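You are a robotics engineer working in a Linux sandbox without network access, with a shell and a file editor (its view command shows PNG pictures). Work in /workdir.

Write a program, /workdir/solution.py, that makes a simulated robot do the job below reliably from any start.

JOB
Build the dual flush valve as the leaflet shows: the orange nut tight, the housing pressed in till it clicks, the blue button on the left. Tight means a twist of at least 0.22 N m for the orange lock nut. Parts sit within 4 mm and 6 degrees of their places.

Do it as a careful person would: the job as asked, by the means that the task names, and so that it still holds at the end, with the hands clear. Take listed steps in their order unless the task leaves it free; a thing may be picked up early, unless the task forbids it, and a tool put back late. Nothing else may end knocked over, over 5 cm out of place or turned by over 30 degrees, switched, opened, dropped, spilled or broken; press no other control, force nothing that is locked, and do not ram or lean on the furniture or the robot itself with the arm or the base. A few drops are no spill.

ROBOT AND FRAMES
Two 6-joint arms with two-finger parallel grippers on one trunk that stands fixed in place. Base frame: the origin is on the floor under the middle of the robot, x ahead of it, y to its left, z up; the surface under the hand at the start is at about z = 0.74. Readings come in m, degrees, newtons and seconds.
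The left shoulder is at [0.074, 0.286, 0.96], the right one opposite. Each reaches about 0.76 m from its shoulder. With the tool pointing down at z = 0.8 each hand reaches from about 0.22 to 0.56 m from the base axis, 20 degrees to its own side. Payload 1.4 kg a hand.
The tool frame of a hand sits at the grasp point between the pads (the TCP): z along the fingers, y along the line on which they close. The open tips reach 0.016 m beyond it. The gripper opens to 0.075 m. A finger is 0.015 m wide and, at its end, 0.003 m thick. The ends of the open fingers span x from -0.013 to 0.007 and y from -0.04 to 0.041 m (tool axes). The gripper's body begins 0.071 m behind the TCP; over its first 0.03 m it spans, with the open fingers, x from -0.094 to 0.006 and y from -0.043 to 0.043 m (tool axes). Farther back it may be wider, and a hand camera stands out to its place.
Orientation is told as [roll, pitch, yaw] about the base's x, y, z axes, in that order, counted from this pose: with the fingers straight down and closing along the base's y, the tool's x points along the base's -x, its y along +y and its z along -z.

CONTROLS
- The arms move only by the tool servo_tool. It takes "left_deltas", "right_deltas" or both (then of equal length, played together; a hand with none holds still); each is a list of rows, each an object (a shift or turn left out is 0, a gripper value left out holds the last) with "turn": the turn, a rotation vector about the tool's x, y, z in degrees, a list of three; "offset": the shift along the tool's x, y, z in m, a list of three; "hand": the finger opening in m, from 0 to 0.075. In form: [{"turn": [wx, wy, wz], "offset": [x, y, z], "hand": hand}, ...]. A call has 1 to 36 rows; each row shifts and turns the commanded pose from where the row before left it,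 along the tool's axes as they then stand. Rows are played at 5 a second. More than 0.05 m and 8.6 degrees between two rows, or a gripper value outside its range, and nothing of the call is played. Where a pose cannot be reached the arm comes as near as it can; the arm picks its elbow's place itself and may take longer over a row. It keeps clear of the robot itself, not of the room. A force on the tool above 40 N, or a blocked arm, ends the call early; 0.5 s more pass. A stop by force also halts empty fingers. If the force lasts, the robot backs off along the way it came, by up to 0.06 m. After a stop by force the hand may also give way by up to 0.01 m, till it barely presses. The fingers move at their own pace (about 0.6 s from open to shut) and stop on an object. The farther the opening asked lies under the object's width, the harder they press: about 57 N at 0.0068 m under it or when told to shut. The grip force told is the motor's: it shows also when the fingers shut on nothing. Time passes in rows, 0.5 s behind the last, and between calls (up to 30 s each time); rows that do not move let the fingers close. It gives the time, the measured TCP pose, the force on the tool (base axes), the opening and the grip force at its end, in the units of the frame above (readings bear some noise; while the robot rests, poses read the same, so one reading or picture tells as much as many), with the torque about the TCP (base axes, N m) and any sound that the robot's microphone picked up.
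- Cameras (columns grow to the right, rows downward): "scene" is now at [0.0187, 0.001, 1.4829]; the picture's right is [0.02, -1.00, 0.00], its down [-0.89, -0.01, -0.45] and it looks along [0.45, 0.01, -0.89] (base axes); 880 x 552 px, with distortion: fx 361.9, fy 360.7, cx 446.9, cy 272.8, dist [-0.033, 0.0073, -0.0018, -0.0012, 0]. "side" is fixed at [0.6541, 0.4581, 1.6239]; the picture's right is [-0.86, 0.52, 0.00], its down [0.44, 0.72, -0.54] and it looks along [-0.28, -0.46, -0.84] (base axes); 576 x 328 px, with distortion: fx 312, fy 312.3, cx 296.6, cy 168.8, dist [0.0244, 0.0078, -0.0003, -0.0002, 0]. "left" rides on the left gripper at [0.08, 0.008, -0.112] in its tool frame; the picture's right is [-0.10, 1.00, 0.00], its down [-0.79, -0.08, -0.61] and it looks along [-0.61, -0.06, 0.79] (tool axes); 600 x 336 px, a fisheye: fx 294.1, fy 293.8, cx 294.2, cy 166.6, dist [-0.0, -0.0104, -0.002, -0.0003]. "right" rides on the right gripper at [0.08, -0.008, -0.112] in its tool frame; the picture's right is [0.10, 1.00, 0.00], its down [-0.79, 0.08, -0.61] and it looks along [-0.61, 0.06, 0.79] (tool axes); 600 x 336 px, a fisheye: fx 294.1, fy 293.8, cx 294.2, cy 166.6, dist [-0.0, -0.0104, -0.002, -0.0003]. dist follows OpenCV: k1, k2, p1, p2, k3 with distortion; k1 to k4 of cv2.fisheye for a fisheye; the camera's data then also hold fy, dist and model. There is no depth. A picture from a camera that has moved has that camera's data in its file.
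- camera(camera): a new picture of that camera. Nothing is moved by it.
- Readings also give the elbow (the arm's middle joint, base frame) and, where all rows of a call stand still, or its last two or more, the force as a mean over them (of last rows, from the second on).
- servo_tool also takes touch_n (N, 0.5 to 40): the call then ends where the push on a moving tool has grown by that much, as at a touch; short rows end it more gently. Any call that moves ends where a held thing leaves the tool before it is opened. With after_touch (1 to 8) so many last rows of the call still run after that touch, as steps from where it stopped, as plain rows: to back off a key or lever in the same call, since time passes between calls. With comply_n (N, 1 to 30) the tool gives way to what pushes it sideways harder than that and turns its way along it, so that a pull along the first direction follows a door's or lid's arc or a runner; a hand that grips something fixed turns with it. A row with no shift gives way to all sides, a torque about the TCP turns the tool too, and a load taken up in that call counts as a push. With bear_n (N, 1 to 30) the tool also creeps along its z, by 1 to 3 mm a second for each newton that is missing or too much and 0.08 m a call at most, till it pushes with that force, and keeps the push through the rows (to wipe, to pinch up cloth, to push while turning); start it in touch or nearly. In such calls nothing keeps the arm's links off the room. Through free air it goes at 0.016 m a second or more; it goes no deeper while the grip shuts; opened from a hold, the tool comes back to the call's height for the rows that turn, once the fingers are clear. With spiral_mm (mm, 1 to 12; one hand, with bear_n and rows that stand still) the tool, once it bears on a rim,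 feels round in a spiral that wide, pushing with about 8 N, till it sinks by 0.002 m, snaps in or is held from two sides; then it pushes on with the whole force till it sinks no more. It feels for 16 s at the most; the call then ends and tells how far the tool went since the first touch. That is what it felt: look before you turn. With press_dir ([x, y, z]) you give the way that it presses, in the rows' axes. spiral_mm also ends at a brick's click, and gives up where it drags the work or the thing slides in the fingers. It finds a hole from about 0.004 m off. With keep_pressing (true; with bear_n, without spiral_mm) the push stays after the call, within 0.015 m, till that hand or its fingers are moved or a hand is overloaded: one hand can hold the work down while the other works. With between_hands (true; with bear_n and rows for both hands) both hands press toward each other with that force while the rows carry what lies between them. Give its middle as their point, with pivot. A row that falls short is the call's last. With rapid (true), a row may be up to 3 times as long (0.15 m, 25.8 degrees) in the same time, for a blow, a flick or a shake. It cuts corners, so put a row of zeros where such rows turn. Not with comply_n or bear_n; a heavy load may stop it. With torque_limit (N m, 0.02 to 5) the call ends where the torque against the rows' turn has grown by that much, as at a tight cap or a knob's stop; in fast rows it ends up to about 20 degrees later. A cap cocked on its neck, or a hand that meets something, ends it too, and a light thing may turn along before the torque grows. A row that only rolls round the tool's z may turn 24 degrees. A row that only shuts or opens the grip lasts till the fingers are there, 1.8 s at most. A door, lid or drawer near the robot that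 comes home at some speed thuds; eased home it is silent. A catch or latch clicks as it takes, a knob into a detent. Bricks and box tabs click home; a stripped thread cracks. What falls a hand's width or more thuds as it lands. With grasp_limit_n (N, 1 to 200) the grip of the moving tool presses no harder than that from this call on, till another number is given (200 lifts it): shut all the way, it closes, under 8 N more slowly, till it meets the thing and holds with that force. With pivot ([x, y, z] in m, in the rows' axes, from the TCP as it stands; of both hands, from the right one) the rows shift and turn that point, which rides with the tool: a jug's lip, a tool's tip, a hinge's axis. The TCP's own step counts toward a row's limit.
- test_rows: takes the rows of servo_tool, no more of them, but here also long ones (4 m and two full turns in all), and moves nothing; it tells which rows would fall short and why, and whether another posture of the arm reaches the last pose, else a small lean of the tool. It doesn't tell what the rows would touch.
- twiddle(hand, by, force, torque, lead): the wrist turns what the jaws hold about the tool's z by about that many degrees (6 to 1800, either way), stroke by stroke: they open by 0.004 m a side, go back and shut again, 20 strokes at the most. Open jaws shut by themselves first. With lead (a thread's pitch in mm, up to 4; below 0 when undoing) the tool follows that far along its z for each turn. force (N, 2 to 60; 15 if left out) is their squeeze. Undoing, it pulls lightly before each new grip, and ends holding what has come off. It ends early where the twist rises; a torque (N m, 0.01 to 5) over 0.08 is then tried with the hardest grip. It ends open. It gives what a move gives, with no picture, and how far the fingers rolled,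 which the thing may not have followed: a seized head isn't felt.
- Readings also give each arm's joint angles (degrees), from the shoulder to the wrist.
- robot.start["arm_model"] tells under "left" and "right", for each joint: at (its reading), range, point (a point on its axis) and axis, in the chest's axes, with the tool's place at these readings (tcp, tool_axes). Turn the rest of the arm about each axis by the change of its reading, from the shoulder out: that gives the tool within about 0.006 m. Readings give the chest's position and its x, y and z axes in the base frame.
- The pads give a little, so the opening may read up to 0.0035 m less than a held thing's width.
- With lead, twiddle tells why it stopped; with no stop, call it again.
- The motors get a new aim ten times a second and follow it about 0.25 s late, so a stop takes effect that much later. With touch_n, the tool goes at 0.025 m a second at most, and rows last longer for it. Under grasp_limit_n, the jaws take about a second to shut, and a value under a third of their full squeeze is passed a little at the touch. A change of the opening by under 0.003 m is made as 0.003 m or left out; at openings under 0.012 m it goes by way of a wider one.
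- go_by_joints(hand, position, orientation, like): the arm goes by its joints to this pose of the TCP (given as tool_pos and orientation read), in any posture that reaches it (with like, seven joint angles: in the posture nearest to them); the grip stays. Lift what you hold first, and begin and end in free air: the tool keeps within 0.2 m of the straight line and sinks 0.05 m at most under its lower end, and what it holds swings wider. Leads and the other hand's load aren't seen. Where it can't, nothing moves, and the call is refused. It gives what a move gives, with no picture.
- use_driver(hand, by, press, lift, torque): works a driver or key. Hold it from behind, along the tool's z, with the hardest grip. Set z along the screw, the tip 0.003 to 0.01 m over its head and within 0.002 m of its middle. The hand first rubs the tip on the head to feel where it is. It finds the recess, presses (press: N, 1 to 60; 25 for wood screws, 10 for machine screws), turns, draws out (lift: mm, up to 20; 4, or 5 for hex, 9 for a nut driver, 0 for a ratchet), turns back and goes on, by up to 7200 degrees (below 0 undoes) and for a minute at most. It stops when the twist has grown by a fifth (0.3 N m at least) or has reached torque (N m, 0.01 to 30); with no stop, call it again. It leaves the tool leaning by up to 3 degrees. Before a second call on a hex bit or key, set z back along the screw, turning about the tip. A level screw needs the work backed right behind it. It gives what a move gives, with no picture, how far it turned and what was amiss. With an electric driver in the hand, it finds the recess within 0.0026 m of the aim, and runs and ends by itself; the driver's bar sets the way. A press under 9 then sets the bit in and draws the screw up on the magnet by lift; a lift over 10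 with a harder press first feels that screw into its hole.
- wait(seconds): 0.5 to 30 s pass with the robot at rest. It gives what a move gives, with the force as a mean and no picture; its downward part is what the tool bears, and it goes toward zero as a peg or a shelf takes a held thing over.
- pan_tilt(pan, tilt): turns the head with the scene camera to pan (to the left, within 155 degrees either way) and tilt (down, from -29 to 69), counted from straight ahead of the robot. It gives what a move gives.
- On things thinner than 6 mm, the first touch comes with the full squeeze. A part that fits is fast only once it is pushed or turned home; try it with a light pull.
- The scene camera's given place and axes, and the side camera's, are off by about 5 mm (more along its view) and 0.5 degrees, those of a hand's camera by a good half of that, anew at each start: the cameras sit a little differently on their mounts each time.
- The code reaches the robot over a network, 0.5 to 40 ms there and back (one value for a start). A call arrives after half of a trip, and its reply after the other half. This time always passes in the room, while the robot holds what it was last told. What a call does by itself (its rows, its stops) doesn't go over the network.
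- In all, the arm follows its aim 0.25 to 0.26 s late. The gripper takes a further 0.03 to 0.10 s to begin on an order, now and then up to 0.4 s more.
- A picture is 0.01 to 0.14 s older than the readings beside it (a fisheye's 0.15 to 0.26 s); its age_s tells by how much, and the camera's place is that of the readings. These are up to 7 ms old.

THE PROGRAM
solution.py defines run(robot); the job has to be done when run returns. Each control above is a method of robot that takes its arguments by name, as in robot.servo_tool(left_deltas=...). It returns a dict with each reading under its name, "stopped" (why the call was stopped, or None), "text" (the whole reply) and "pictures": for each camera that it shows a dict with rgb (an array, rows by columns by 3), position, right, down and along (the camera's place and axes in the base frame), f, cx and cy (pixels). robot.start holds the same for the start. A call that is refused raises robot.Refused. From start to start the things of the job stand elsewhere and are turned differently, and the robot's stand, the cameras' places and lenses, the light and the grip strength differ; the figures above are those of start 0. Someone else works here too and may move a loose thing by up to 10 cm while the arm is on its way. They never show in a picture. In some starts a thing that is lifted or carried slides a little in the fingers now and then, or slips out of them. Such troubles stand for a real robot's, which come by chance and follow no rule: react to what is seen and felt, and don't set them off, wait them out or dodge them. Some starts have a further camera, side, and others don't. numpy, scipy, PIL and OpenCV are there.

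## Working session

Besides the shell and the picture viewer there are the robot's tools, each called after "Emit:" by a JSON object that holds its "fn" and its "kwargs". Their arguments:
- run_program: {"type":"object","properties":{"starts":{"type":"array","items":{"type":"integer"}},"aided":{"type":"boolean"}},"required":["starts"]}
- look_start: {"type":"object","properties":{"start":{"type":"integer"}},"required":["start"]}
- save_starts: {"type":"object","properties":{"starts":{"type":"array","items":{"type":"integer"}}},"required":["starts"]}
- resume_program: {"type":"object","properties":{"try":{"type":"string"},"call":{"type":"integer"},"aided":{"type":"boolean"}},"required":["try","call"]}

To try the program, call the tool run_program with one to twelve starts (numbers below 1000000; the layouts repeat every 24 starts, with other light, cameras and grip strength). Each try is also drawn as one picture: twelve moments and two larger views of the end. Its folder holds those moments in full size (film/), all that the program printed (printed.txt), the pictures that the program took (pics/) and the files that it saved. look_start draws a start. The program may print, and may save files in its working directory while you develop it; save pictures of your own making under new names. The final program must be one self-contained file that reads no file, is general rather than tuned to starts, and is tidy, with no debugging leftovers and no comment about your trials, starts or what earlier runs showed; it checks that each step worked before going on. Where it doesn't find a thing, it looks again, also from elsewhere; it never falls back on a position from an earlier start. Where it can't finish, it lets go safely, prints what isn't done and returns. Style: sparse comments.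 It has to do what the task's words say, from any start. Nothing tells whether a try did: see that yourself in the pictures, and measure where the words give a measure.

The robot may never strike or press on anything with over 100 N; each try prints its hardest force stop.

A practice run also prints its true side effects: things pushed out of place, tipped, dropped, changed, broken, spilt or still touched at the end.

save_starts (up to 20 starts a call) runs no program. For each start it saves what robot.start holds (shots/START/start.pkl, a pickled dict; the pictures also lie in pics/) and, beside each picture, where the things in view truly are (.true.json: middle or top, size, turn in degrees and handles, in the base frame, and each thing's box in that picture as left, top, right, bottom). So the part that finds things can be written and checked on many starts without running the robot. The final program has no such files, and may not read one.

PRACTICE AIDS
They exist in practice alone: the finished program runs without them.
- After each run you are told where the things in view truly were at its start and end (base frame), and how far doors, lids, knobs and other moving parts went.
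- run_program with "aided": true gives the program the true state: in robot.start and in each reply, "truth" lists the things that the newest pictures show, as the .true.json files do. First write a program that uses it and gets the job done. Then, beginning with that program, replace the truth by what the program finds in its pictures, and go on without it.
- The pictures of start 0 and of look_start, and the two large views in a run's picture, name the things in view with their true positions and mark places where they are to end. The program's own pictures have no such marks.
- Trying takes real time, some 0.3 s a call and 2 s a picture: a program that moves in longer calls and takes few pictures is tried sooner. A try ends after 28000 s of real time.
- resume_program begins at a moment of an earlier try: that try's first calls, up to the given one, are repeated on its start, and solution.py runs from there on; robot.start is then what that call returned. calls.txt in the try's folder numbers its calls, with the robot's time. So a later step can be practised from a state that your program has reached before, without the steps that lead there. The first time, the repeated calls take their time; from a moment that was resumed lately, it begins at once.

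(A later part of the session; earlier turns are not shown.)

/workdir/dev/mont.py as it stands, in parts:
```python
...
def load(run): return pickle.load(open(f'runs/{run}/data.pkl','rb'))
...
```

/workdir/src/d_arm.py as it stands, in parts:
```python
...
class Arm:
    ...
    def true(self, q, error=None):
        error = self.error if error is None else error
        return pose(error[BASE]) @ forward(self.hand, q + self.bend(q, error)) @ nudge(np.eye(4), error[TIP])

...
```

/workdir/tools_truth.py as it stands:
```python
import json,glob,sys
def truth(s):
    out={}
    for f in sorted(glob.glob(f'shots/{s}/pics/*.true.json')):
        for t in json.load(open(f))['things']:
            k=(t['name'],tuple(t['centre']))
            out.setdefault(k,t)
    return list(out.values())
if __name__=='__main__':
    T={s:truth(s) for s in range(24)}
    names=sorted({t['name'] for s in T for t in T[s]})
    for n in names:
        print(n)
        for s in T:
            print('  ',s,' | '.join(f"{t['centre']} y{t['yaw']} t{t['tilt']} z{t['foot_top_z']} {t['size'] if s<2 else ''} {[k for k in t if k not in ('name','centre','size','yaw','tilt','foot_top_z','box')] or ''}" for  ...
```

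```bash
cd /workdir && cat src/h_eyes.py src/i_job.py dev/debug.py dev/m1.py dev/build.py dev/lg.sh dev/ov.py dev/fake.py
```

```text
# ---------------------------------------------------------------- looking around

# Where each arm looks, from the outlet and toward its own side, and from which azimuth.
SURVEY = (((0, 0), -45), ((-0.14, 0.22), 0), ((-0.02, 0.25), 15), ((0.1, 0.22), 0), ((-0.1, 0.36), 0), ((-0.02, 0.12), -75))
STANDING = [(0, 0, 0)]
FALLEN = [(0, 90, 0), (0, 180, 0), (90, 0, 0)]
SURE = 0.3


class Eyes:
    """Moves the arms through free space and keeps the scene up to date."""

    def __init__(self, robot):
        self.scene = Scene(robot)
        self.arms, self.parts = self.scene.arms, self.scene.parts
        self.lost = set(self.arms)

    def go(self, arm, q):
        path = Space(self.scene, arm).route(q)
        if path is None:
            self.park(arm.other)
            path = Space(self.scene, arm).route(q)
        if path is None:
            raise Trouble("no free way for the %s arm" % arm.hand)
        arm.follow(path)

    def park(self, arm):
        home = arm.solve(pose((0.30, 0.36 * SIDE[arm.hand], 1.02), attitude(0, 45 * DEG)))
        path = Space(self.scene, arm).route(home) if np.abs(home - arm.q).max() > 5 * DEG else None
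        if path is not None:
            arm.follow(path)

    def calibrate(self):
        for arm in self.arms + self.arms:
            self.park(arm)
        for arm in self.arms:
            shots = []
            for opening in (0.04, OPEN):
                arm.set_fingers(opening)
                shots.append(self.scene.shoot(arm))
            self.scene.fit_mount(arm, shots)

    def look(self, arms, free=None):
        """Takes in new pictures; gives them and those of the free parts that are not where they were thought to be."""
        scene, free = self.scene, free or {}
        pictures = [scene.shoot(arm) for arm in arms]
        for picture in pictures:
            if picture.arm in self.lost and scene.sight(picture):
                self.lost.remove(picture.arm)
        pictures = [picture for picture in pictures if picture.arm not in self.lost]
        if not pictures:
            return [], list(free)
        fit = scene.fit(pictures, free)
        missing = [part for part in free if fit.backing(part) < 0.2 or fit.count(part) < 20]
        if missing:
            fit = scene.fit(pictures, {part: free[part] for part in free if part not in missing})
        scene.accept(fit)
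        return [prepare(picture) for picture in pictures], missing

    def view(self, arm, target, azimuth, distances=(0.36, 0.4)):
        def cost(eye, way):
            return 4 * (way - azimuth) ** 2 + 3 * np.linalg.norm(eye - target) + 4 * abs(np.linalg.norm((eye - target)[:2]) - 0.2)

        arm.opening = OPEN
        space = Space(self.scene, arm)
        for q in islice(viewpoint(space, target, distances, (15, 25, 35, 45), cost), 6):
            path = space.route(q)
            if path is not None:
                arm.follow(path)
                return self.look([arm])[0]
        return []

    def survey(self):
        pictures = []
        for arm in self.arms:
            side = SIDE[arm.hand]
            self.park(arm.other)
            for (x, y), azimuth in SURVEY:
                pictures += self.view(arm, apply(self.scene.board.pose, (x, y * side, 0)), azimuth * side * DEG)
        self.park(self.arms[1])
        if self.lost:
            raise Trouble("the outlet was not found")
        return pictures

    def known(self):
        """Shapes and places, in the board's frame, of the things that stand somewhere."""
        back = inv(self.scene.board.pose)
        things = [self.scene.board, self.scene.outlet] + [p for p in self.parts if p.parent and p.parent not in self.arms]
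        return [(thing.shape, back @ thing.pose) for thing in things]

    def identify(self, pictures):
        """Looks for each part whose place is not known."""
        for part in sorted(self.parts, key=lambda part: (part.tint in ("pale", "grey"), -part.height)):
            if part.parent:
                continue
            known, found = self.known(), (0.0, None)
            for at in HOLDERS if "leg" in part.name else ():
                place = pose(np.r_[at, 0] * MM)
                if found[0] < SURE and not overlaps(part.shape, place, known):
                    found = refine(part, place, views_of(pictures, apply(place, part.shape.middle)), known)
            for rests in (STANDING, FALLEN[:2 if part.symmetry == ROUND else 3]):
                if found[0] < SURE:
                    found = max(found, search(part, pictures, known, rests), key=lambda result: result[0])
            if found[0] > 0.15:
                part.parent, part.local = self.scene.board, level(part.shape, found[1])

    def locate(self, part):
        for _ in range(3):
            if not part.parent:
                self.identify(self.survey())
        if not part.parent:
            raise Trouble("the %s was not found" % part.name)


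def level(shape, place):
    """The place made exactly upright and put on the ground, if it nearly is so."""
    if lean_of(place) > 5.5 * DEG:
        return place
    return upright((*place[:2, 3], ground(apply(place, shape.middle))), yaw_of(place))


def lying_spread(part):
    level = lean_of(part.local) < 0.1 * DEG
    sizes = (4, 4, 0.5, 0, 0, 4) if level else (4, 4, 2, 3, 3, 3)
    return spread(upright(apply(part.pose, part.shape.middle)), sizes, part.pose[:3, 3])


def held_spread(part):
    return spread(part.parent.pose @ CONTACT, (2, 0.5, 2, 1.5, 4, 1.5), part.pose[:3, 3])


def seated_spread(part):
    return spread(part.pose, (0.5, 0.5, 0.5, 0.7, 0.7, 1), part.pose[:3, 3])
# ---------------------------------------------------------------- the job

HOVER = 40 * MM
HERE = np.eye(4)


class Job(Eyes):
    def pick(self, part, arm, tool, width):
        hold = inv(part.pose) @ tool
        self.park(arm.other)
        arm.opening = min(width + TAKE_GAP, OPEN)
        top = apply(part.pose, part.shape.skin)[:, 2].max() - (tool @ CONTACT)[2, 3]
        lift = next(h for h in np.array([110, 85, 60]) * MM if arm.solve(raised(tool, h)) is not None)
        self.go(arm, arm.solve(raised(tool, lift)))
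        weights = within(1.2, 1.0, 2.5, 8 if part.symmetry == ROUND else 2.5)
        for height in (min(top + 18 * MM, 50 * MM), 0, None):
            if self.look([arm], {part: lying_spread(part)})[1]:
                arm.glide(raised(tool, lift), HERE)
                part.parent = None
                raise Trouble("the %s is not where it was" % part.name)
            tool = steady(part, hold, tool)
            if height is not None:
                arm.glide(raised(tool, height + (0 if height else 1.5 * MM)), HERE)
        arm.settle(tool @ CONTACT, CONTACT, weights)
        arm.set_fingers(0, 8, grasp_limit_n=part.squeeze)
        if not 0.6 * width < arm.width < width + 3 * MM:
            arm.set_fingers(width + TAKE_GAP)
            arm.glide(raised(tool, lift), HERE)
            raise Trouble("the fingers missed the %s" % part.name)
        arm.held, part.parent, part.local = part, arm, inv(arm.pose) @ part.pose
        part.local[1, 3] -= (part.local @ pose((hold @ CONTACT)[:3, 3]))[1, 3]
        arm.glide(raised(tool, lift), HERE)
        self.watch(part, [arm])

    def watch(self, part, arms):
        """Looks at a held part and its guides."""
        arm = part.parent
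        free = {part: held_spread(part)}
        if len(arms) > 1:
            free.update({guide: seated_spread(guide) for guide in part.guides})
        if arm.width < 5 * MM or part in self.look(arms, free)[1]:
            arm.held = part.parent = None
            raise Trouble("the %s is not in the fingers" % part.name)

    def observe(self, arm, part, tools, mouth):
        """Brings the other hand's camera to where it sees the part meet its guides."""
        scene, observer = self.scene, arm.other
        rim = part.shape.skin[part.shape.skin[:, 2] < 12 * MM]
        points = apply(mouth, np.vstack([rim, rim - 14 * MM * UP]))
        tool = mouth @ inv(part.local)
        screens = [(gripper_solid(round(arm.width / MM)), inv(tool))]
        screens += [(p.shape, inv(p.pose)) for p in self.parts if p.parent and p is not part and p not in part.guides]
        own = unit((mouth[:3, 3] - (tool @ arm.mount)[:3, 3])[:2])

        def cost(eye, azimuth):
            hidden = np.any([s.hides(apply(t, eye), apply(t, points), MM) for s, t in screens], axis=0).mean()
            ray = mouth[:3, 3] - eye
            return 3 * hidden + 3 * (heading(azimuth)[:2] @ own) ** 2 + 8 * np.linalg.norm(ray) + 2 * (unit(ray)[2] + 0.5) ** 2

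        observer.opening = OPEN
        around, space = Space(scene, observer), Space(scene, observer)
        around.rival = np.vstack([Space.outline(arm, arm.solve(t, 0), OPEN) for t in tools])
        for q in islice(viewpoint(around, mouth[:3, 3], (0.21, 0.25, 0.3), (45, 55, 65, 75), cost), 8):
            path = space.route(q)
            if path is not None:
                return observer.follow(path)
        raise Trouble("the other hand cannot watch")

    def present(self, part):
        """Carries the held part over its guides, and gives the turn of it that suits the arm."""
        arm, mouth = part.parent, self.scene.mouth(part)
        depth = part.entry - part.seat[2, 3] - part.drop
        options = ranked(arm, [spin @ inv(part.local) for spin in spins(part, raised(mouth, -depth))])
        tool = best_fit(Space(self.scene, arm, False), options, arm.width, arm.width + GIVE_GAP + 2 * MM, depth + HOVER)[1]
        if tool is None:
            raise Trouble("the %s cannot be set in as it is held" % part.name)
        spin = inv(raised(mouth, -depth)) @ tool @ part.local
        over = raised(tool, depth + HOVER)
        self.observe(arm, part, [tool, raised(tool, depth), over], mouth @ spin)
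        self.go(arm, arm.solve(over))
        return spin

    def align(self, part, spin):
        """Brings the part just over its guides, on the line along which the shoulder alone will lower it."""
        arm = part.parent
        weights = within(0.45, 2.0, 1.5, 20 if part.symmetry == ROUND else 0.6)
        for looks in range(9):
            self.watch(part, self.arms)
            down = arm.jacobian(part.local[:3, 3])[:3, 1]
            weights[:2, 2] = -down[:2] / down[2] * weights[0, 0]
            goal = pose(down / down[2] * 4 * MM) @ self.scene.mouth(part) @ spin
            above = part.pose[2, 3] - goal[2, 3]
            if arm.miss(goal, part.local, weights) < 1 + 0.1 * looks:
                break
            if above > 6 * MM:
                arm.glide(raised(goal, 1 * MM if above < 25 * MM else 14 * MM), part.local)
            if above < 25 * MM:
                arm.settle(goal, part.local, weights)

    def plunge(self, part, depth):
        arm = part.parent
        sink = (part.pose[2, 3] - BOARD_Z - part.entry + depth) / -arm.jacobian(part.local[:3, 3])[2, 1]
        aims = np.tile(arm.aim, (4, 1))
        aims[:, 1] = arm.q[1] + LAG[1] + np.linspace(0, sink, 4)
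        arm.command(aims)

    def lower(self, part, spin, height):
        """Slides the part down its guides to this height; gives how far above it the part came to rest."""
        arm, stalls = part.parent, 0
        while stalls < 2:
            before = part.pose[2, 3] - BOARD_Z
            if before < height + 1 * MM:
                break
            arm.glide(raised(self.scene.mouth(part), max(before - 12 * MM, height - 2 * MM) - part.entry) @ spin, part.local, 5 * MM, rest=2)
            stalls = stalls + 1 if before - (part.pose[2, 3] - BOARD_Z) < 1.5 * MM else 0
        return part.pose[2, 3] - BOARD_Z - height

    def insert(self, part):
        arm, spin = part.parent, self.present(part)
        for _ in range(5):
            self.align(part, spin)
            self.plunge(part, 4 * MM)
            self.lower(part, spin, part.seat[2, 3] + part.drop)
            self.watch(part, self.arms)
            if part.pose[2, 3] - BOARD_Z < part.entry - 5 * MM:
                return
            arm.glide(raised(self.scene.mouth(part), 12 * MM) @ spin, part.local)
        raise Trouble("the %s does not go in" % part.name)

    def release(self, part):
        arm = part.parent
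        seated = upright((*part.pose[:2, 3], BOARD_Z + part.seat[2, 3]), yaw_of(part.pose))
        tool = arm.pose
        arm.set_fingers(arm.width + GIVE_GAP + 2 * MM)
        arm.held = None
        part.attach(self.scene.outlet, seated)
        arm.glide(raised(tool, min(part.entry - part.seat[2, 3] + HOVER, 100 * MM)), HERE)
        self.look(self.arms, {part: spread(part.pose, (1, 1, 4, 2, 2, 2), part.pose[:3, 3])})

    def install(self, part):
        self.locate(part)
        goal = raised(self.scene.outlet.pose @ part.seat, part.drop)
        _, arm, tool, width = plan_grasp(self.scene, part, [goal], part.entry - part.seat[2, 3] + HOVER)
        if arm is None:
            raise Trouble("no grasp")
        self.pick(part, arm, tool, width)
        self.insert(part)
        self.release(part)


def steady(part, hold, tool):
    """The tool's pose for this hold on the part, leaving out any turn of a round part about its axis."""
    if part.symmetry != ROUND:
        return part.pose @ hold
    return part.pose @ upright((0, 0, 0), yaw_of(inv(part.pose) @ tool @ inv(hold))) @ hold


def run(robot):
    job = Job(robot)
    job.calibrate()
    for part in job.parts:
        job.install(part)
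import pickle as _pk, time as _time, traceback as _tb, os as _os, base64 as _b64
np.set_printoptions(precision=2,suppress=True,linewidth=220)
_LOG=[]; _REC=[]; _S={'n':0,'job':None,'truth':{},'depth':0,'clock':0}
_TN={'red valve seal':'red seal','green valve float':'green float','blue valve float':'blue float','float cage':'cage','orange lock nut':'orange nut','valve bridge':'bridge','blue push button':'blue button','green push button':'green button','bridge leg':'leg','flush valve outlet':'outlet'}
def log(*a):
    with open('log.txt','a') as f: f.write('%4d %4.0fs '%(_S['n'],_S['clock'])+' '.join(str(x) for x in a)+'\n')
def _mm(v): return np.asarray(v)/np.array([MM]*3+[DEG]*3)[:len(v)]
class _Proxy:
    def __init__(s,r): s._r=r; s.start=r.start; s.Refused=r.Refused
    def __getattr__(s,k):
        f=getattr(s._r,k)
        def g(**kw):
            r=f(**kw); _S['n']+=1; _S['clock']=r.get('clock',_S['clock']); t=r.get('text','')
            extra=[l for l in t.split('\n') if l and not l.startswith(('clock','left_','right_','chest','head pan','left joints allow','right joints allow'))]
            if k!='camera' and (r.get('stopped') or extra): log('REPLY',r.get('stopped'),' / '.join(extra)[:400])
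            if k=='camera' and r.get('truth'): _S['truth']=r['truth']
            return r
        return g
def _wrap(cls,name,after=None,before=None):
    f=getattr(cls,name)
    def g(self,*a,**k):
        if before: before(self,*a,**k)
        r=f(self,*a,**k)
        if after: after(self,r,*a,**k)
        return r
    setattr(cls,name,g)
def _rel(p):
    t=inv(_S['job'].scene.outlet.pose)@p.pose
    return np.r_[t[:3,3]/MM,t[:2,2]/DEG,yaw_of(t)/DEG].round(1)
def _true(p):
    T=_S['truth']; o=[t for t in T if 'outlet' in t['name']]
    c=[t for t in T if _TN.get(t['name'],t['name']) in p.name]
    if not o or not c: return ''
    e=apply(inv(_S['job'].scene.outlet.pose)@p.pose,p.shape.middle)/MM
    v=[((np.array(t['centre'])-(*o[0]['centre'][:2],BOARD_Z))/MM,t) for t in c]; v,t=min(v,key=lambda x:np.linalg.norm(x[0]-e))
    return 'true mid %s tilt %s yaw %s err %s'%(v.round(0),t['tilt'],t['yaw'],(e-v).round(1))
def _overlay(fit):
    ims=[]
    for pic in dict.fromkeys(t.picture for t in fit.terms):
        ts=[t for t in fit.terms if t.picture is pic]; sc=3
        im=cv2.resize((255*(np.asarray(pic.data['rgb'])/255.)**.7).astype(np.uint8),None,fx=sc,fy=sc,interpolation=cv2.INTER_CUBIC)
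        for k,t in enumerate(ts):
            if t.sample(fit.x):
                for u,v in t.pixels[::2]: cv2.circle(im,(int(((u+.5)*sc-.5)*16),int(((v+.5)*sc-.5)*16)),10,[(0,255,255),(255,0,255),(255,255,0),(0,255,0)][k%4],-1,cv2.LINE_AA,4)
        t=ts[min(2,len(ts)-1)]; u,v=pic.project(apply(t.place(fit.x),t.shape.middle)); w,h=240,200
        u=int(np.clip(u-w/2,0,600-w))*sc; v=int(np.clip(v-h/2,0,336-h))*sc
        ims.append(im[v:v+h*sc,u:u+w*sc][::-1,::-1])
    cv2.imwrite('o%04d.jpg'%_S['n'],np.hstack(ims)[...,::-1])
def _fit(self,fit,pictures,free=None,**k):
    free=free or {}
    log('  fit',''.join(p.arm.hand[0] for p in pictures),' '.join('%s %d/%.2f'%(getattr(t,'name',n)[:9],fit.count(t),fit.backing(t)) for t,n in zip([self.board,self.outlet,*free],'BO'+'x'*12)),'z %.1f'%np.linalg.norm(fit.z[:18]),'zp %.1f'%np.linalg.norm(fit.z[18:]))
    if free: _overlay(fit)
def _acc(self,r,fit):
    for t in fit.poses:
        if isinstance(t,Part): log('      ',t.name,_rel(t),_true(t))
    _REC.append(('fit',_S['n'],[(t.picture.data if _KEEP else None,t.picture.arm.hand,t.picture.arm.q.copy(),t.picture.width) for t in fit.terms if t.thing is self.board],_state(_S['job'])))
_KEEP=False
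_wrap(Scene,'fit',_fit); _wrap(Scene,'accept',_acc)
_wrap(Scene,'fit_mount',lambda s,r,a,p:log('mount',a.hand,r,_mm(gap(a.mount,a.told_mount))))
def _cmd(a,r,*x,**k):
    _REC.append(('cmd',_S['n'],a.hand,a.aim.copy(),a.q.copy(),a.force,a.torque,a.width))
_wrap(Arm,'command',_cmd)
_wrap(Arm,'glide',lambda a,r,goal,frame,*x,**k:log('  glide',a.hand,'miss',_mm(gap(a.pose@frame,goal)).round(1),_rel(a.held) if a.held else '','F',a.force))
_wrap(Arm,'settle',lambda a,r,goal,frame,w,*x,**k:log('  settle',_S['n']-_S['n0'],'%.1f'%a.miss(goal,frame,w),_mm(gap(a.pose@frame,goal)).round(1)),lambda *a,**k:_S.update(n0=_S['n']))
_wrap(Arm,'set_fingers',lambda a,r,o,*x,**k:log('  fingers',a.hand,round(o/MM,1),'->',round(a.width/MM,1),r[a.hand+'_grasp_force']))
def _ident(j,r,p):
    for p in j.parts: log('   ',p.name,_rel(p) if p.parent else None)
_wrap(Eyes,'identify',_ident)
_search=search
def search(part,pictures,known,rests,*a,**k):
    t=_time.time(); r=_search(part,pictures,known,rests,*a,**k); log('  search',part.name,len(rests),'%.2f'%r[0],None if r[1] is None else (r[1][:3,3]/MM).round(0),'%.0fs'%(_time.time()-t)); return r
def _show(x):
    if isinstance(x,Part): return x.name
    if isinstance(x,Arm): return x.hand
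    if isinstance(x,float): return '%.4f'%x
    if isinstance(x,np.ndarray) and x.shape==(4,4): return '[%s az %.0f t %.0f]'%(x[:3,3].round(3),np.arctan2(-x[0,1],x[1,1])/DEG,np.arctan2(-x[2,0],-x[2,2])/DEG)
    return ''
for _n,_f in list(vars(Job).items()):
    if callable(_f) and _n not in('watch','__init__'): _wrap(Job,_n,None,lambda j,*a,_n=_n,**k:log(_n.upper(),*map(_show,a)))
_wrap(Job,'plunge',lambda j,r,p,*a:log('  plunged',_rel(p),'F',p.parent.force))
_wrap(Job,'align',lambda j,r,p,s,*a:log('  aligned',_mm(gap(p.pose,j.scene.mouth(p)@s)).round(1)))
def _state(j):
    sc=j.scene; all_=sc.anchors
    return dict(state=sc.state.copy(),cov=sc.cov.copy(),arms=[dict(mount=a.mount,told_mount=a.told_mount,aim=a.aim,ordered=a.ordered,opening=a.opening,q_seen=a.q_seen,q=a.q,width=a.width) for a in sc.arms],
        parts=[(all_.index(p.parent) if p.parent else None,None if p.local is None else p.local.copy()) for p in sc.parts],n=_S['n'],extra={k:v for k,v in vars(j).items() if isinstance(v,(bool,int,float,str))})
def _restore(j,d):
    sc=j.scene; sc.state[:]=d['state']; sc.cov=d['cov']; j.lost=set(); _S['n']=d['n']; vars(j).update(d.get('extra',{}))
    for a,x in zip(sc.arms,d['arms']): vars(a).update(x)
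    for p,(i,l) in zip(sc.parts,d['parts']):
        p.parent,p.local=(None if i is None else sc.anchors[i]),l
        if i in(0,1): sc.arms[i].held=p
def _check(j,*a,**k): _pk.dump(_state(j),open('ck%04d.pkl'%_S['n'],'wb')); log('CHECKPOINT')
for _n in('install','insert','release'): _wrap(Job,_n,None,_check)
_init=Eyes.__init__
def _init2(self,robot): _init(self,robot); _S['job']=self
Eyes.__init__=_init2
_Tinit=Trouble.__init__
Trouble.__init__=lambda s,*a:(log('TROUBLE',*a),_Tinit(s,*a))[1]
_run=run; _CK=None; _main=None
def run(robot):
    robot=_Proxy(robot); t=_time.time()
    try:
        if _CK:
            job=Job(robot); _restore(job,_pk.loads(_b64.b64decode(_CK))); _main(job)
        elif _main: _main(Job(robot))
        else: _run(robot)
    except Exception:
        log(_tb.format_exc()); print(_tb.format_exc()[-400:])
    log('END real %.0fs'%(_time.time()-t)); _pk.dump(_REC,open('rec.pkl','wb'))
def _main(job):
    job.calibrate()
    for part in job.parts[:5]: job.install(part)
import sys,glob,base64
parts=[open(f).read().rstrip('\n') for f in sorted(glob.glob('/workdir/src/[a-z]_*.py'))]
for f in sys.argv[1:]:
    parts.append('_CK=%r'%base64.b64encode(open(f,'rb').read()).decode() if f.endswith('.pkl') else open(f).read().rstrip('\n'))
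open('/workdir/solution.py','w').write('\n\n\n'.join(parts)+'\n')
#!/bin/bash
# lg.sh run [from] [to]
awk -v a=${2:-0} -v b=${3:-99999} '($1+0>=a && $1+0<=b) || $1+0==0' /workdir/runs/$1*/log.txt | grep -v "^  File\|^    \|CHECKP\|^$" | sed 's/  */ /g; s/\[ /[/g; s/\. /  /g; s/-0 /0 /g; s/  */ /g' | cut -c1-${W:-150}
import sys,glob; sys.path+=['/workdir/dev']
from mont import *
run=glob.glob('/workdir/runs/'+sys.argv[1]+'*')[0]; ims=[]
for n in sys.argv[2:]:
    im=cv2.imread(f'{run}/o{int(n):04d}.jpg')[...,::-1]
    for k in range(im.shape[1]//720):
        c=im[:,720*k:720*k+720].copy(); cv2.putText(c,n,(5,20),0,.7,(255,255,0),2); ims.append(c)
mont(ims,2 if len(ims)<=4 else 3 if len(ims)in(5,6,9) else 4,'/workdir/view/a.png',1 if len(ims)<=4 else .8 if len(ims)in(5,6,9) else .65)
"""Kinematic stand-in for dry runs."""
import pickle,numpy as np
class Fake:
    class Refused(Exception): pass
    def __init__(s,g,start):
        s.g=g; s.start=start; s.T={h:g['pose_read'](start,h) for h in g['HANDS']}; s.w={h:.075 for h in s.T}; s.n=0
        s.M={h:g['inv'](s.T[h])@g['Picture'](start['pictures'][h]).told for h in s.T}
    def reply(s):
        r={'stopped':None,'text':''}
        for h,T in s.T.items():
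            r[h+'_tool_pos']=T[:3,3]; r[h+'_orientation']=s.g['Rotation'].from_matrix(T[:3,:3]@s.g['DOWN']).as_euler('xyz',degrees=True)
            r[h+'_grip_width']=s.w[h]; r[h+'_contact_force']=r[h+'_wrist_torque']=[0,0,0]
        return r
    def servo_tool(s,**k):
        s.n+=1
        for h in s.T:
            for r in k.get(h+'_deltas',[]):
                assert np.linalg.norm(r.get('offset',0))<.05 and np.linalg.norm(r.get('turn',0))<8.6
                s.T[h]=s.T[h]@s.g['pose'](r.get('offset',(0,0,0)),s.g['rot'](np.radians(r.get('turn',(0,0,0))))); s.w[h]=r.get('hand',s.w[h])
        return s.reply()
    def camera(s,camera):
        c=s.T[camera]@s.M[camera]
        return {'pictures':{camera:{**s.start['pictures'][camera],'position':c[:3,3],'right':c[:3,0],'down':c[:3,1],'along':c[:3,2]}}}
```

View /workdir/start0/pics/000_scene.png

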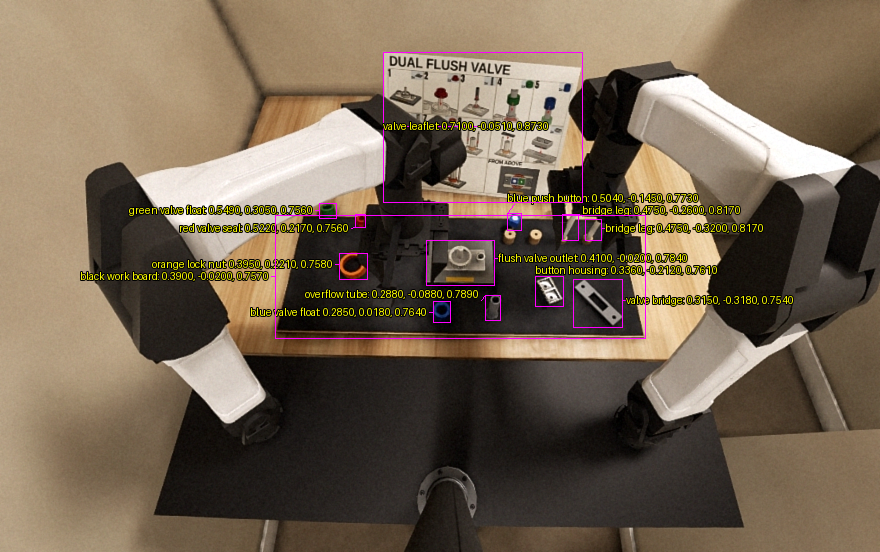

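```bash
cd /workdir && ls runs/ && ls runs/011_start9 | head -30 && ls view | head -50 && dev/lg.sh 011 36 120
```

```text
003_start0
004_start9
005_start1
005_start9
006_start9
007_start9
008_start9
009_start0
009_start13
009_start17
009_start2
009_start20
009_start5
009_start7
010_start9
011_start9
calls.txt
ck0010.pkl
ck0053.pkl
ck0104.pkl
ck0108.pkl
ck0120.pkl
ck0227.pkl
ck0231.pkl
ck0248.pkl
film
film.png
log.txt
o0038.jpg
o0040.jpg
o0042.jpg
o0053.jpg
o0057.jpg
o0060.jpg
o0067.jpg
o0079.jpg
o0085.jpg
o0088.jpg
o0094.jpg
o0097.jpg
o0104.jpg
o0108.jpg
o0111.jpg
o0113.jpg
o0115.jpg
o0120.jpg
a.png
b.png
d0.png
d1.png
d10.png
d11.png
d12.png
d13.png
d14.png
d15.png
d16.png
d17.png
d18.png
d19.png
d2.png
d20.png
d21.png
d22.png
d23.png
d24.png
d25.png
d26.png
d27.png
d28.png
d29.png
d3.png
d30.png
d31.png
d32.png
d33.png
d34.png
d35.png
d4.png
d5.png
d6.png
d7.png
d8.png
d9.png
m0.png
m1.png
 36 86s search blue button 1 0.49 [118 -61 0.] 1s
 36 86s search green button 1 0.51 [119 -131 0.] 1s
 36 86s search blue float 1 0.62 [-116 138 -0.] 1s
 36 86s search green float 1 0.64 [-143 199 -1.] 1s
 36 86s search orange nut 1 0.57 [69 307 0.] 0s
 36 86s search red seal 1 0.67 [-94 -22 -0.] 1s
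 36 86s search cage 1 0.62 [-31 327 0.] 1s
 36 86s search overflow tube 1 0.62 [-149 -110 0.] 2s
 36 86s search button housing 1 0.47 [-15 -313 -1.] 8s
 36 86s search bridge 1 0.71 [8 -195 -0.] 11s
 36 86s red seal [-94.1 -22 0 0 0 0 ]
 36 86s overflow tube [-149.1 -110.1 0 0 0 0 ]
 36 86s green float [-143.3 198.7 0 0 0 0 ]
 36 86s blue float [-116.1 137.8 0 0 0 0 ]
 36 86s cage [-30.5 326.6 0 0 0 0 ]
 36 86s orange nut [68.6 306.9 0 0 0 0 ]
 36 86s left leg [64.8 -240.4 0 0 0 0 ]
 36 86s right leg [64.4 -300.1 0 0 0 0 ]
 36 86s bridge [8 -195.3 0 0 0 170.9]
 36 86s button housing [-14.8 -313.3 0 0 0 76.9]
 36 86s blue button [118.5 -60.9 0 0 0 8.7]
 36 86s green button [118.9 -130.7 0 0 0 52.1]
 36 86s PICK red seal left [[0.31 -0.09 0.77] az -60 t 20] 0.0240
 38 121s fit l B 274/0.77 O 604/0.68 red seal 145/0.68 z 2.4 zp 0.1
 38 121s red seal [-94.4 -22.3 0 0 0 0 ] true mid [-94 -22 7.] tilt 0 yaw -19.0 err [-0.4 -0.3 0.4]
 39 125s glide left miss [0.1 -1.6 2.9 0 0.2 0.2] F [-0.6 -0.3 3.6]
 40 125s fit l B 91/0.71 O 519/0.61 red seal 139/0.64 z 2.1 zp 0.0
 40 125s red seal [-94.4 -22.1 0 0 0 0 ] true mid [-94 -22 7.] tilt 0 yaw -19.0 err [-0.4 -0.1 0.4]
 41 127s glide left miss [0.5 -1.4 2.2 0 0.1 0.2] F [0 -0.9 2.6]
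 42 127s fit l B 52/0.73 O 439/0.60 red seal 139/0.53 z 1.5 zp 0.2
 42 127s red seal [-94.6 -22 0.1 0 0 0 ] true mid [-94 -22 7.] tilt 0 yaw -19.0 err [-0.6 0 0.5]
 50 138s settle 8 0.7 [0.7 -0.5 0.1 -0.4 -0.1 0.1]
 51 141s fingers left 0.0 -> 18.3 4.0
 52 145s glide left miss [-0.1 2.3 -6.2 0.7 0.6 0 ] [-95.3 -18.7 103.1 0.8 -1.2 -0.1] F [0.1 1.3 -4.3]
 53 145s fit l B 281/0.68 O 598/0.65 red seal 120/0.23 z 2.5 zp 1.3
 53 145s red seal [-94.3 -19.9 103 1.9 -2.8 0 ] true mid [-94 -20 110.] tilt 1 yaw -21.0 err [-0.1 -0.2 0.4]
 53 145s INSERT red seal
 53 145s PRESENT red seal
 53 145s OBSERVE left red seal [[0.41 -0.07 0.82] az 15 t 180]
 55 152s ALIGN red seal [[0 0 0.] az 15 t 180]
 57 152s fit lr B 625/0.61 O 1032/0.61 red seal 230/0.37 z 2.7 zp 0.8
 57 152s red seal [-2.4 2.4 113.6 1.2 0.1 14.6] true mid [-2 2 120.] tilt 2 yaw -6.0 err [-0.2 0.4 1 ]
 58 155s glide left miss [0 0.3 2.5 -0.3 0 0 ] [0.6 -0.3 90.5 0 0.3 15 ] F [0.7 -0.8 2.5]
 60 155s fit lr B 619/0.61 O 1074/0.62 red seal 228/0.35 z 3.8 zp 0.4
 60 155s red seal [2.8 0.9 89.6 0 0.4 15.3] true mid [3 1 96.] tilt 3 yaw -5.0 err [-0.2 -0.1 1 ]
 61 158s glide left miss [-0.2 -0.4 3.2 -0.4 -0.1 0.2] [0.5 -1.1 78.2 -0.1 0.4 15.2] F [0.5 0 3.8]
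 65 163s settle 4 0.7 [-0.3 0.1 -1.4 0.3 -0.3 -1.2]
 67 163s fit lr B 505/0.66 O 1028/0.61 red seal 223/0.32 z 1.9 zp 0.9
 67 163s red seal [-0.1 0.3 71.4 -0.8 1.1 13.8] true mid [0 0 78.] tilt 4 yaw -8.0 err [-0.2 0.4 0.8]
 77 177s settle 10 1.2 [-0.1 -0.1 -0.5 -1.2 -1.3 -1.5]
 79 177s fit lr B 530/0.63 O 1043/0.63 red seal 223/0.34 z 2.5 zp 0.5
 79 177s red seal [1 -0.6 74 -0.2 0.6 13.5] true mid [1 -1 81.] tilt 4 yaw -8.0 err [0 0.4 0.4]
 79 177s aligned [1 -0.6 4 -0.6 -0.2 -1.5]
 79 177s PLUNGE red seal 0.0040
 80 180s plunged [1.3 -0.3 71.2 -0.2 0.3 13.4] F [-1.9 1.7 2.2]
 80 180s LOWER red seal [[0 0 0.] az 15 t 180] 0.0330
 81 181s glide left miss [1.2 -2.3 9.4 -0.7 -0.5 -0.3] [1.2 -2.3 68.5 -0.5 0.7 14.7] F [-0.3 0 5 ]
 82 183s glide left miss [1.3 -2.4 11.5 -0.7 -0.5 0 ] [1.3 -2.4 68 -0.5 0.7 15 ] F [1.1 -1.8 7.4]
 83 185s glide left miss [1.5 -3 12 -0.8 -0.9 0.1] [1.5 -3 68 -0.9 0.8 15.1] F [0.6 0.7 7.1]
 85 185s fit lr B 515/0.65 O 1026/0.63 red seal 227/0.46 z 1.5 zp 1.4
 85 185s red seal [1.1 -1.8 67.9 3.2 -2.9 15.2] true mid [1 -2 75.] tilt 5 yaw -8.0 err [0.5 -0.2 0.3]
 86 187s glide left miss [0.1 -0.7 -12.4 0.3 0.6 0.2] [0.1 -0.7 69.6 0.6 -0.2 15.2] F [8.4 -9 -3.3]
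 86 187s ALIGN red seal [[0 0 0.] az 15 t 180]
 88 187s fit lr B 537/0.63 O 1028/0.62 red seal 228/0.49 z 1.5 zp 0.4
 88 187s red seal [-0.7 0.3 67.1 1.3 -1.2 15.2] true mid [-1 0 74.] tilt 3 yaw -8.0 err [0.5 0.2 0.5]
 92 193s settle 4 0.6 [0.1 0 -0.2 0.8 0.3 -0.4]
 94 193s fit lr B 567/0.61 O 1047/0.62 red seal 229/0.49 z 2.3 zp 0.5
 94 193s red seal [1.3 -0.5 74.7 0.3 -1.6 14.6] true mid [1 -1 82.] tilt 3 yaw -8.0 err [0.4 0.3 0.1]
 95 195s settle 1 0.9 [0.3 -0.1 0.9 1.3 0.5 0.1]
 97 195s fit lr B 579/0.61 O 1049/0.63 red seal 228/0.50 z 1.0 zp 0.3
 97 195s red seal [1 -0.8 74.5 0.4 -1.7 15.1] true mid [1 -1 82.] tilt 3 yaw -8.0 err [0 -0.1 -0.1]
 97 195s aligned [1 -0.9 4.5 1.7 0.4 0.1]
 97 195s PLUNGE red seal 0.0040
 98 198s plunged [0.3 -0.8 67.7 0.8 -2.1 15 ] F [-0.7 2.2 2.6]
 98 198s LOWER red seal [[0 0 0.] az 15 t 180] 0.0330
 99 199s glide left miss [2 -0.2 11.9 0 -0.4 0.2] [2 -0.2 67.6 -0.4 0 15.2] F [4.3 -5 5.4]
 100 201s glide left miss [1.6 -0.3 8.2 -0.4 -0.5 0.3] [1.6 -0.3 63.8 -0.5 0.4 15.3] F [-4.1 2.6 4.8]
 101 203s glide left miss [1.4 -0.7 11.2 -0.5 -0.6 0.3] [1.4 -0.7 63 -0.6 0.5 15.3] F [0.9 -1.6 7.6]
 102 204s glide left miss [1.5 -0.4 11.9 -0.4 -0.6 0.1] [1.5 -0.4 62.9 -0.6 0.4 15.1] F [-3.3 2.3 7 ]
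 104 204s fit lr B 551/0.61 O 1018/0.62 red seal 226/0.50 z 2.4 zp 0.2
 104 204s red seal [0.6 -0.7 63.3 -0.5 0 15 ] true mid [0 -1 71.] tilt 2 yaw -8.0 err [0.5 0.3 -0.3]
 104 204s RELEASE red seal
 105 207s fingers left 30.6 -> 30.8 1.7
 106 211s glide left miss [-0.9 2.2 -5.3 0.5 0.6 -0.2] F [-1.6 0.3 -4.4]
 108 211s fit lr B 736/0.61 O 810/0.59 red seal 144/0.25 z 1.7 zp 1.0
 108 211s red seal [-0.2 -1 29.6 0.1 -0.5 15 ] true mid [0 0 70.] tilt 5 yaw -8.0 err [-0.2 -1 -33 ]
 108 211s INSTALL overflow tube
 108 211s PICK overflow tube right [[0.26 -0.18 0.81] az 30 t 10] 0.0200
 111 222s fit r B 454/0.64 O 382/0.57 overflow 173/0.68 z 0.8 zp 0.1
 111 222s overflow tube [-149.7 -109.8 0 0 0 -0.1] true mid [-149 -110 40.] tilt 0 yaw -58.0 err [-0.7 0.2 0 ]
 112 225s glide right miss [-0.6 -0.7 -2.3 -0.4 0.5 0.2] F [0.6 1.2 2.9]
 113 225s fit r B 359/0.59 O 307/0.55 overflow 170/0.56 z 3.3 zp 0.2
 113 225s overflow tube [-149.6 -110.1 0 0 0 -0.1] true mid [-149 -110 40.] tilt 0 yaw -58.0 err [-0.6 -0.1 0 ]
 114 228s glide right miss [-2 0 -1 -0.2 0.3 -0.2] F [-0.1 1.6 3.4]
 115 228s fit r B 307/0.56 O 183/0.61 overflow 171/0.54 z 1.1 zp 0.1
 115 228s overflow tube [-149.6 -109.6 -0.1 0 0 -0.1] true mid [-149 -110 40.] tilt 0 yaw -58.0 err [-0.6 0.4 -0.1]
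 117 231s settle 2 0.6 [0.4 -0.1 -0.6 -0.1 0 -0.4]
 118 234s fingers right 0.0 -> 19.4 14.7
 119 238s glide right miss [-1.8 -4 -0.5 -0.1 -0.1 0.1] [-153 -114.7 109.3 0.2 0.2 0.4] F [-1.6 0.5 -3.9]
 120 238s fit r B 457/0.63 O 79/0.63 overflow 152/0.51 z 1.0 zp 0.3
 120 238s overflow tube [-153 -114.4 109.6 -0.2 0.1 0.4] true mid [-152 -114 149.] tilt 0 yaw -58.0 err [-1.2 -0.3 0.6]
 120 238s INSERT overflow tube
 120 238s PRESENT overflow tube
 120 238s OBSERVE right overflow tube [[0.41 -0.07 0.82] az 0 t 180]
Refused: row 19 steps farther than a row can; nothing moved
```

```bash
cd /workdir && ls -la view | tail -30; ls; ls shots | head -30; cat runs/011_start9/calls.txt | head -5; python - <<'E'
import json
d=json.load(open('/workdir/shots/0/pics/000_scene.true.json')) if __import__('os').path.exists('/workdir/shots/0/pics/000_scene.true.json') else None
print(json.dumps(d)[:3000])
E
```

```text
-rw-r--r-- 1 agent agent 1971200 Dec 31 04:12 d16.png
-rw-r--r-- 1 agent agent 2012496 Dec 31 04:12 d17.png
-rw-r--r-- 1 agent agent 2007826 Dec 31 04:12 d18.png
-rw-r--r-- 1 agent agent 2027312 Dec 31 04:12 d19.png
-rw-r--r-- 1 agent agent 2226622 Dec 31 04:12 d2.png
-rw-r--r-- 1 agent agent 2042507 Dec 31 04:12 d20.png
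-rw-r--r-- 1 agent agent 1941591 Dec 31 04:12 d21.png
-rw-r--r-- 1 agent agent 1964815 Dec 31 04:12 d22.png
-rw-r--r-- 1 agent agent 1949552 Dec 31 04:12 d23.png
-rw-r--r-- 1 agent agent 1929372 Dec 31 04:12 d24.png
-rw-r--r-- 1 agent agent 1902794 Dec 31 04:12 d25.png
-rw-r--r-- 1 agent agent 1791879 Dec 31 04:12 d26.png
-rw-r--r-- 1 agent agent 1928496 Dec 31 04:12 d27.png
-rw-r--r-- 1 agent agent 1852412 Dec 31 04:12 d28.png
-rw-r--r-- 1 agent agent 1944861 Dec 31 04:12 d29.png
-rw-r--r-- 1 agent agent 2033531 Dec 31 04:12 d3.png
-rw-r--r-- 1 agent agent 1921981 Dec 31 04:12 d30.png
-rw-r--r-- 1 agent agent 1960981 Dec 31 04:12 d31.png
-rw-r--r-- 1 agent agent 1916439 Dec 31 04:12 d32.png
-rw-r--r-- 1 agent agent 2011702 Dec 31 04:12 d33.png
-rw-r--r-- 1 agent agent 2060239 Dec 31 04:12 d34.png
-rw-r--r-- 1 agent agent 1998831 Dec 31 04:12 d35.png
-rw-r--r-- 1 agent agent 2018496 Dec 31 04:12 d4.png
-rw-r--r-- 1 agent agent 2120465 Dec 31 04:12 d5.png
-rw-r--r-- 1 agent agent 2015759 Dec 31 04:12 d6.png
-rw-r--r-- 1 agent agent 2198819 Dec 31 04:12 d7.png
-rw-r--r-- 1 agent agent 2114779 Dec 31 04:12 d8.png
-rw-r--r-- 1 agent agent 2129217 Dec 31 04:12 d9.png
-rw-r--r-- 1 agent agent 3278508 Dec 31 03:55 m0.png
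-rw-r--r-- 1 agent agent 3276805 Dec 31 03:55 m1.png
dev
pics
runs
shots
solution.py
src
start0
tools_truth.py
view
0
1
10
11
12
13
14
15
16
17
18
19
2
20
21
22
23
3
4
5
6
7
8
9
1 6.4 s servo_tool
2 10.8 s servo_tool
3 12.9 s servo_tool
4 13.0 s camera
5 15.6 s servo_tool
{"time_s": 0.0, "things": [{"name": "red valve seal", "centre": [0.522, 0.217, 0.756], "size": [0.036, 0.034, 0.015], "yaw": -24.0, "tilt": 0, "foot_top_z": [0.749, 0.764], "box": [355, 214, 365, 227]}, {"name": "overflow tube", "centre": [0.288, -0.088, 0.789], "size": [0.028, 0.027, 0.08], "yaw": -33.0, "tilt": 0, "foot_top_z": [0.749, 0.829], "box": [485, 295, 500, 320]}, {"name": "green valve float", "centre": [0.549, 0.305, 0.756], "size": [0.035, 0.033, 0.02], "yaw": -117.0, "tilt": 23, "foot_top_z": [0.738, 0.774], "box": [319, 203, 336, 218]}, {"name": "blue valve float", "centre": [0.285, 0.018, 0.764], "size": [0.035, 0.033, 0.03], "yaw": -11.0, "tilt": 0, "foot_top_z": [0.749, 0.779], "box": [433, 301, 450, 322]}, {"name": "float cage", "centre": [0.465, 0.117, 0.79], "size": [0.05, 0.048, 0.082], "yaw": 109.0, "tilt": 0, "foot_top_z": [0.749, 0.831]}, {"name": "bridge leg", "centre": [0.475, -0.26, 0.817], "size": [0.012, 0.012, 0.136], "yaw": -90.0, "tilt": 0, "foot_top_z": [0.749, 0.885], "box": [562, 214, 578, 240]}, {"name": "bridge leg", "centre": [0.475, -0.32, 0.817], "size": [0.012, 0.012, 0.136], "yaw": -90.0, "tilt": 0, "foot_top_z": [0.749, 0.885], "box": [585, 219, 601, 240]}, {"name": "valve bridge", "centre": [0.315, -0.318, 0.754], "size": [0.112, 0.032, 0.011], "yaw": 38.0, "tilt": 0, "foot_top_z": [0.749, 0.76], "box": [573, 279, 622, 327]}, {"name": "blue push button", "centre": [0.504, -0.145, 0.773], "size": [0.023, 0.023, 0.048], "yaw": -117.0, "tilt": 0, "foot_top_z": [0.749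, 0.797], "box": [507, 213, 521, 230]}, {"name": "green push button", "centre": [0.554, -0.257, 0.764], "size": [0.023, 0.023, 0.048], "yaw": 40.0, "tilt": 0, "foot_top_z": [0.74, 0.788]}, {"name": "orange lock nut", "centre": [0.395, 0.221, 0.758], "size": [0.058, 0.058, 0.019], "yaw": 107.0, "tilt": 0, "foot_top_z": [0.749, 0.768], "box": [339, 253, 367, 279]}, {"name": "button housing", "centre": [0.336, -0.212, 0.761], "size": [0.06, 0.034, 0.024], "yaw": 22.0, "tilt": 0, "foot_top_z": [0.749, 0.773], "box": [535, 276, 563, 306]}, {"name": "flush valve outlet", "centre": [0.41, -0.02, 0.784], "size": [0.15, 0.11, 0.07], "yaw": -90.0, "tilt": 0, "foot_top_z": [0.749, 0.819], "box": [426, 240, 494, 285]}, {"name": "black work board", "centre": [0.39, -0.02, 0.757], "size": [0.78, 0.3, 0.035], "yaw": -90.0, "tilt": 0, "foot_top_z": [0.74, 0.775], "box": [275, 215, 645, 338]}, {"name": "valve leaflet", "centre": [0.71, -0.051, 0.873], "size": [0.42, 0.193, 0.265], "yaw": -97.0, "tilt": 0, "foot_top_z": [0.74, 1.005], "box": [383, 52, 582, 202]}]}
```

```bash
cd /workdir && python - <<'E'
import cv2,glob,numpy as np
print(glob.glob('runs/003_start0/*')[:40])
print(len(glob.glob('runs/003_start0/pics/*.png')), glob.glob('pics/*')[:10])
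E
cat dev/mont.py; cat dev/vis.py; cat dev/t3.py
```

```text
['runs/003_start0/film', 'runs/003_start0/calls.txt', 'runs/003_start0/solution.py', 'runs/003_start0/data.pkl', 'runs/003_start0/printed.txt', 'runs/003_start0/pics', 'runs/003_start0/film.png']
21 []
import sys,pickle,cv2,numpy as np
def load(run): return pickle.load(open(f'runs/{run}/data.pkl','rb'))
def mont(ims,n,out='view/a.png',sc=1):
    ims=[cv2.resize(i,None,fx=sc,fy=sc,interpolation=cv2.INTER_CUBIC) for i in ims] if sc!=1 else list(ims)
    H=max(i.shape[0] for i in ims);W=max(i.shape[1] for i in ims)
    ims=[cv2.copyMakeBorder(i,0,H-i.shape[0],0,W-i.shape[1],cv2.BORDER_CONSTANT) for i in ims]
    while len(ims)%n: ims.append(ims[0]*0)
    cv2.imwrite(out,np.vstack([np.hstack(ims[i:i+n]) for i in range(0,len(ims),n)])[...,::-1])
def grid(im,x0,y0,x1,y1,sc=3,gam=0.6,st=20):
    c=im[y0:y1,x0:x1]; c=(255*(c/255.)**gam).astype(np.uint8)
    c=cv2.resize(c,None,fx=sc,fy=sc,interpolation=cv2.INTER_CUBIC)
    for x in range(-(-x0//st)*st,x1,st):
        X=int((x-x0+.5)*sc); cv2.putText(c,str(x),(X-12,12),0,0.4,(0,255,255),1)
        for y in range(-(-y0//st)*st,y1,st): cv2.circle(c,(X,int((y-y0+.5)*sc)),1,(0,255,255),-1)
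    for y in range(-(-y0//st)*st,y1,st): cv2.putText(c,str(y),(0,int((y-y0+.5)*sc)+4),0,0.4,(0,255,255),1)
    return c
import sys,glob,pickle,json,time
sys.path+=['/workdir/dev','/workdir']
from mont import *
for _f in sorted(glob.glob('/workdir/src/[a-z]_*.py')): exec(compile(open(_f).read(),_f,'exec'))
np.set_printoptions(precision=2,suppress=True,linewidth=200)
def draw(terms,x,sc=3,crop=None,gam=0.7):
    pic=terms[0].picture
    im=(255*(np.asarray(pic.data['rgb'])/255.)**gam).astype(np.uint8)
    im=cv2.resize(im,None,fx=sc,fy=sc,interpolation=cv2.INTER_CUBIC)
    for k,t in enumerate(terms):
        if not t.sample(x): continue
        for u,v in t.pixels: cv2.circle(im,(int(((u+.5)*sc-.5)*16),int(((v+.5)*sc-.5)*16)),int(9 if sc>2 else 6),[(0,255,255),(255,0,255),(255,255,0),(0,255,0)][k%4],-1,cv2.LINE_AA,4)
    if crop is not None:
        u,v,w,h=crop; u=int(np.clip(u-w//2,0,im.shape[1]/sc-w)*sc); v=int(np.clip(v-h//2,0,im.shape[0]/sc-h)*sc)
        im=im[v:v+int(h*sc),u:u+int(w*sc)]
    return im
def read_pose(r,h): return pose(r[h+'_tool_pos'],Rotation.from_euler('xyz',r[h+'_orientation'],degrees=True).as_matrix()@DOWN)
class DimTerm(Term):
    def __init__(s,pic,make,place,cols,dcols,**k):
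        Term.__init__(s,pic,None,place,**k); s.make=make; s.cols=cols; s.dcols=dcols
    def sample(s,x):
        s.shape=s.make(x); n=Term.sample(s,x); s.eye=inv(s.place(x))[:3,3]
        if n:
            o=s.shape.outline(s.eye)[:,:3]; s.n=len(o); s.idx=np.linalg.norm(s.points[:,None]-o[None],axis=2).argmin(1)
        return n
    def slopes(s,x,basis):
        J=np.zeros((len(s.points),basis.shape[1]))
        for j,b in enumerate(basis.T):
            i=np.flatnonzero(b)[0]
            if i in s.dcols:
                for e in (1e-3,-1e-3):
                    o=s.make(x+e*b).outline(s.eye)
                    if len(o)==s.n: break
                P=apply(s.place(x+e*b),o[s.idx,:3])
            elif i in s.cols: e=1e-3; P=apply(s.place(x+e*b),s.points)
            else: continue
            J[:,j]=((s.picture.project(P)-s.pixels)*s.normal).sum(1)/e
        return J
def mount0(h):
    s=SIDE[h]; u,_,vt=np.linalg.svd(np.array([[-.0974*s,-.7868,-.6095],[.9953,-.077*s,-.0598*s],[0,-.6124,.7906]]))
    return pose([.0799,.0079*s,-.1111],u@vt)
exec(open('/workdir/dev/vis.py').read())
from tools_truth import truth
NAMES={'red valve seal':'red seal','green valve float':'green float','blue valve float':'blue float','float cage':'cage','orange lock nut':'orange nut','valve bridge':'bridge','blue push button':'blue button','green push button':'green button'}
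class R: pass
r=R(); r.start=pickle.load(open('shots/0/start.pkl','rb'))
for s in map(int,sys.argv[1:]):
    T=truth(s); sc=Scene(r); o=[t for t in T if 'outlet' in t['name']]; o=o[0]['centre'] if o else (.51,-.07)
    sc.state[48:]=[o[0],o[1],0]*2; P={p.name:p for p in sc.parts}
    for t in T:
        p=P.get(NAMES.get(t['name'],t['name']))
        if p: p.attach(sc.board,upright((*t['centre'][:2],.74 if t['foot_top_z'][0]<.745 and t['tilt']<2 else .749),(t['yaw']+90)*DEG))
    for p,h in zip(sc.parts[6:8],HOLDERS): p.attach(sc.board,sc.board.pose@pose((h[0]*MM,h[1]*MM,0)))
    sc.parts=[p for p in sc.parts if p.parent]; out=[]; t0=time.time()
    for p in sc.parts:
        goal=sc.outlet.pose@p.seat
        c,arm,tool,w=plan_grasp(sc,p,[raised(goal,p.drop)],p.entry+.04-p.seat[2,3])
        out.append(f"{p.name[:5]}:"+('NONE' if arm is None else f"{arm.hand[0]} {c:.1f} t{np.arccos(-tool[2,2])/DEG*np.sign(-tool[2,0]+1e-9):.0f}"))
        p.attach(sc.outlet,goal)
    print(s,o[:2],' | '.join(out),round(time.time()-t0))
```

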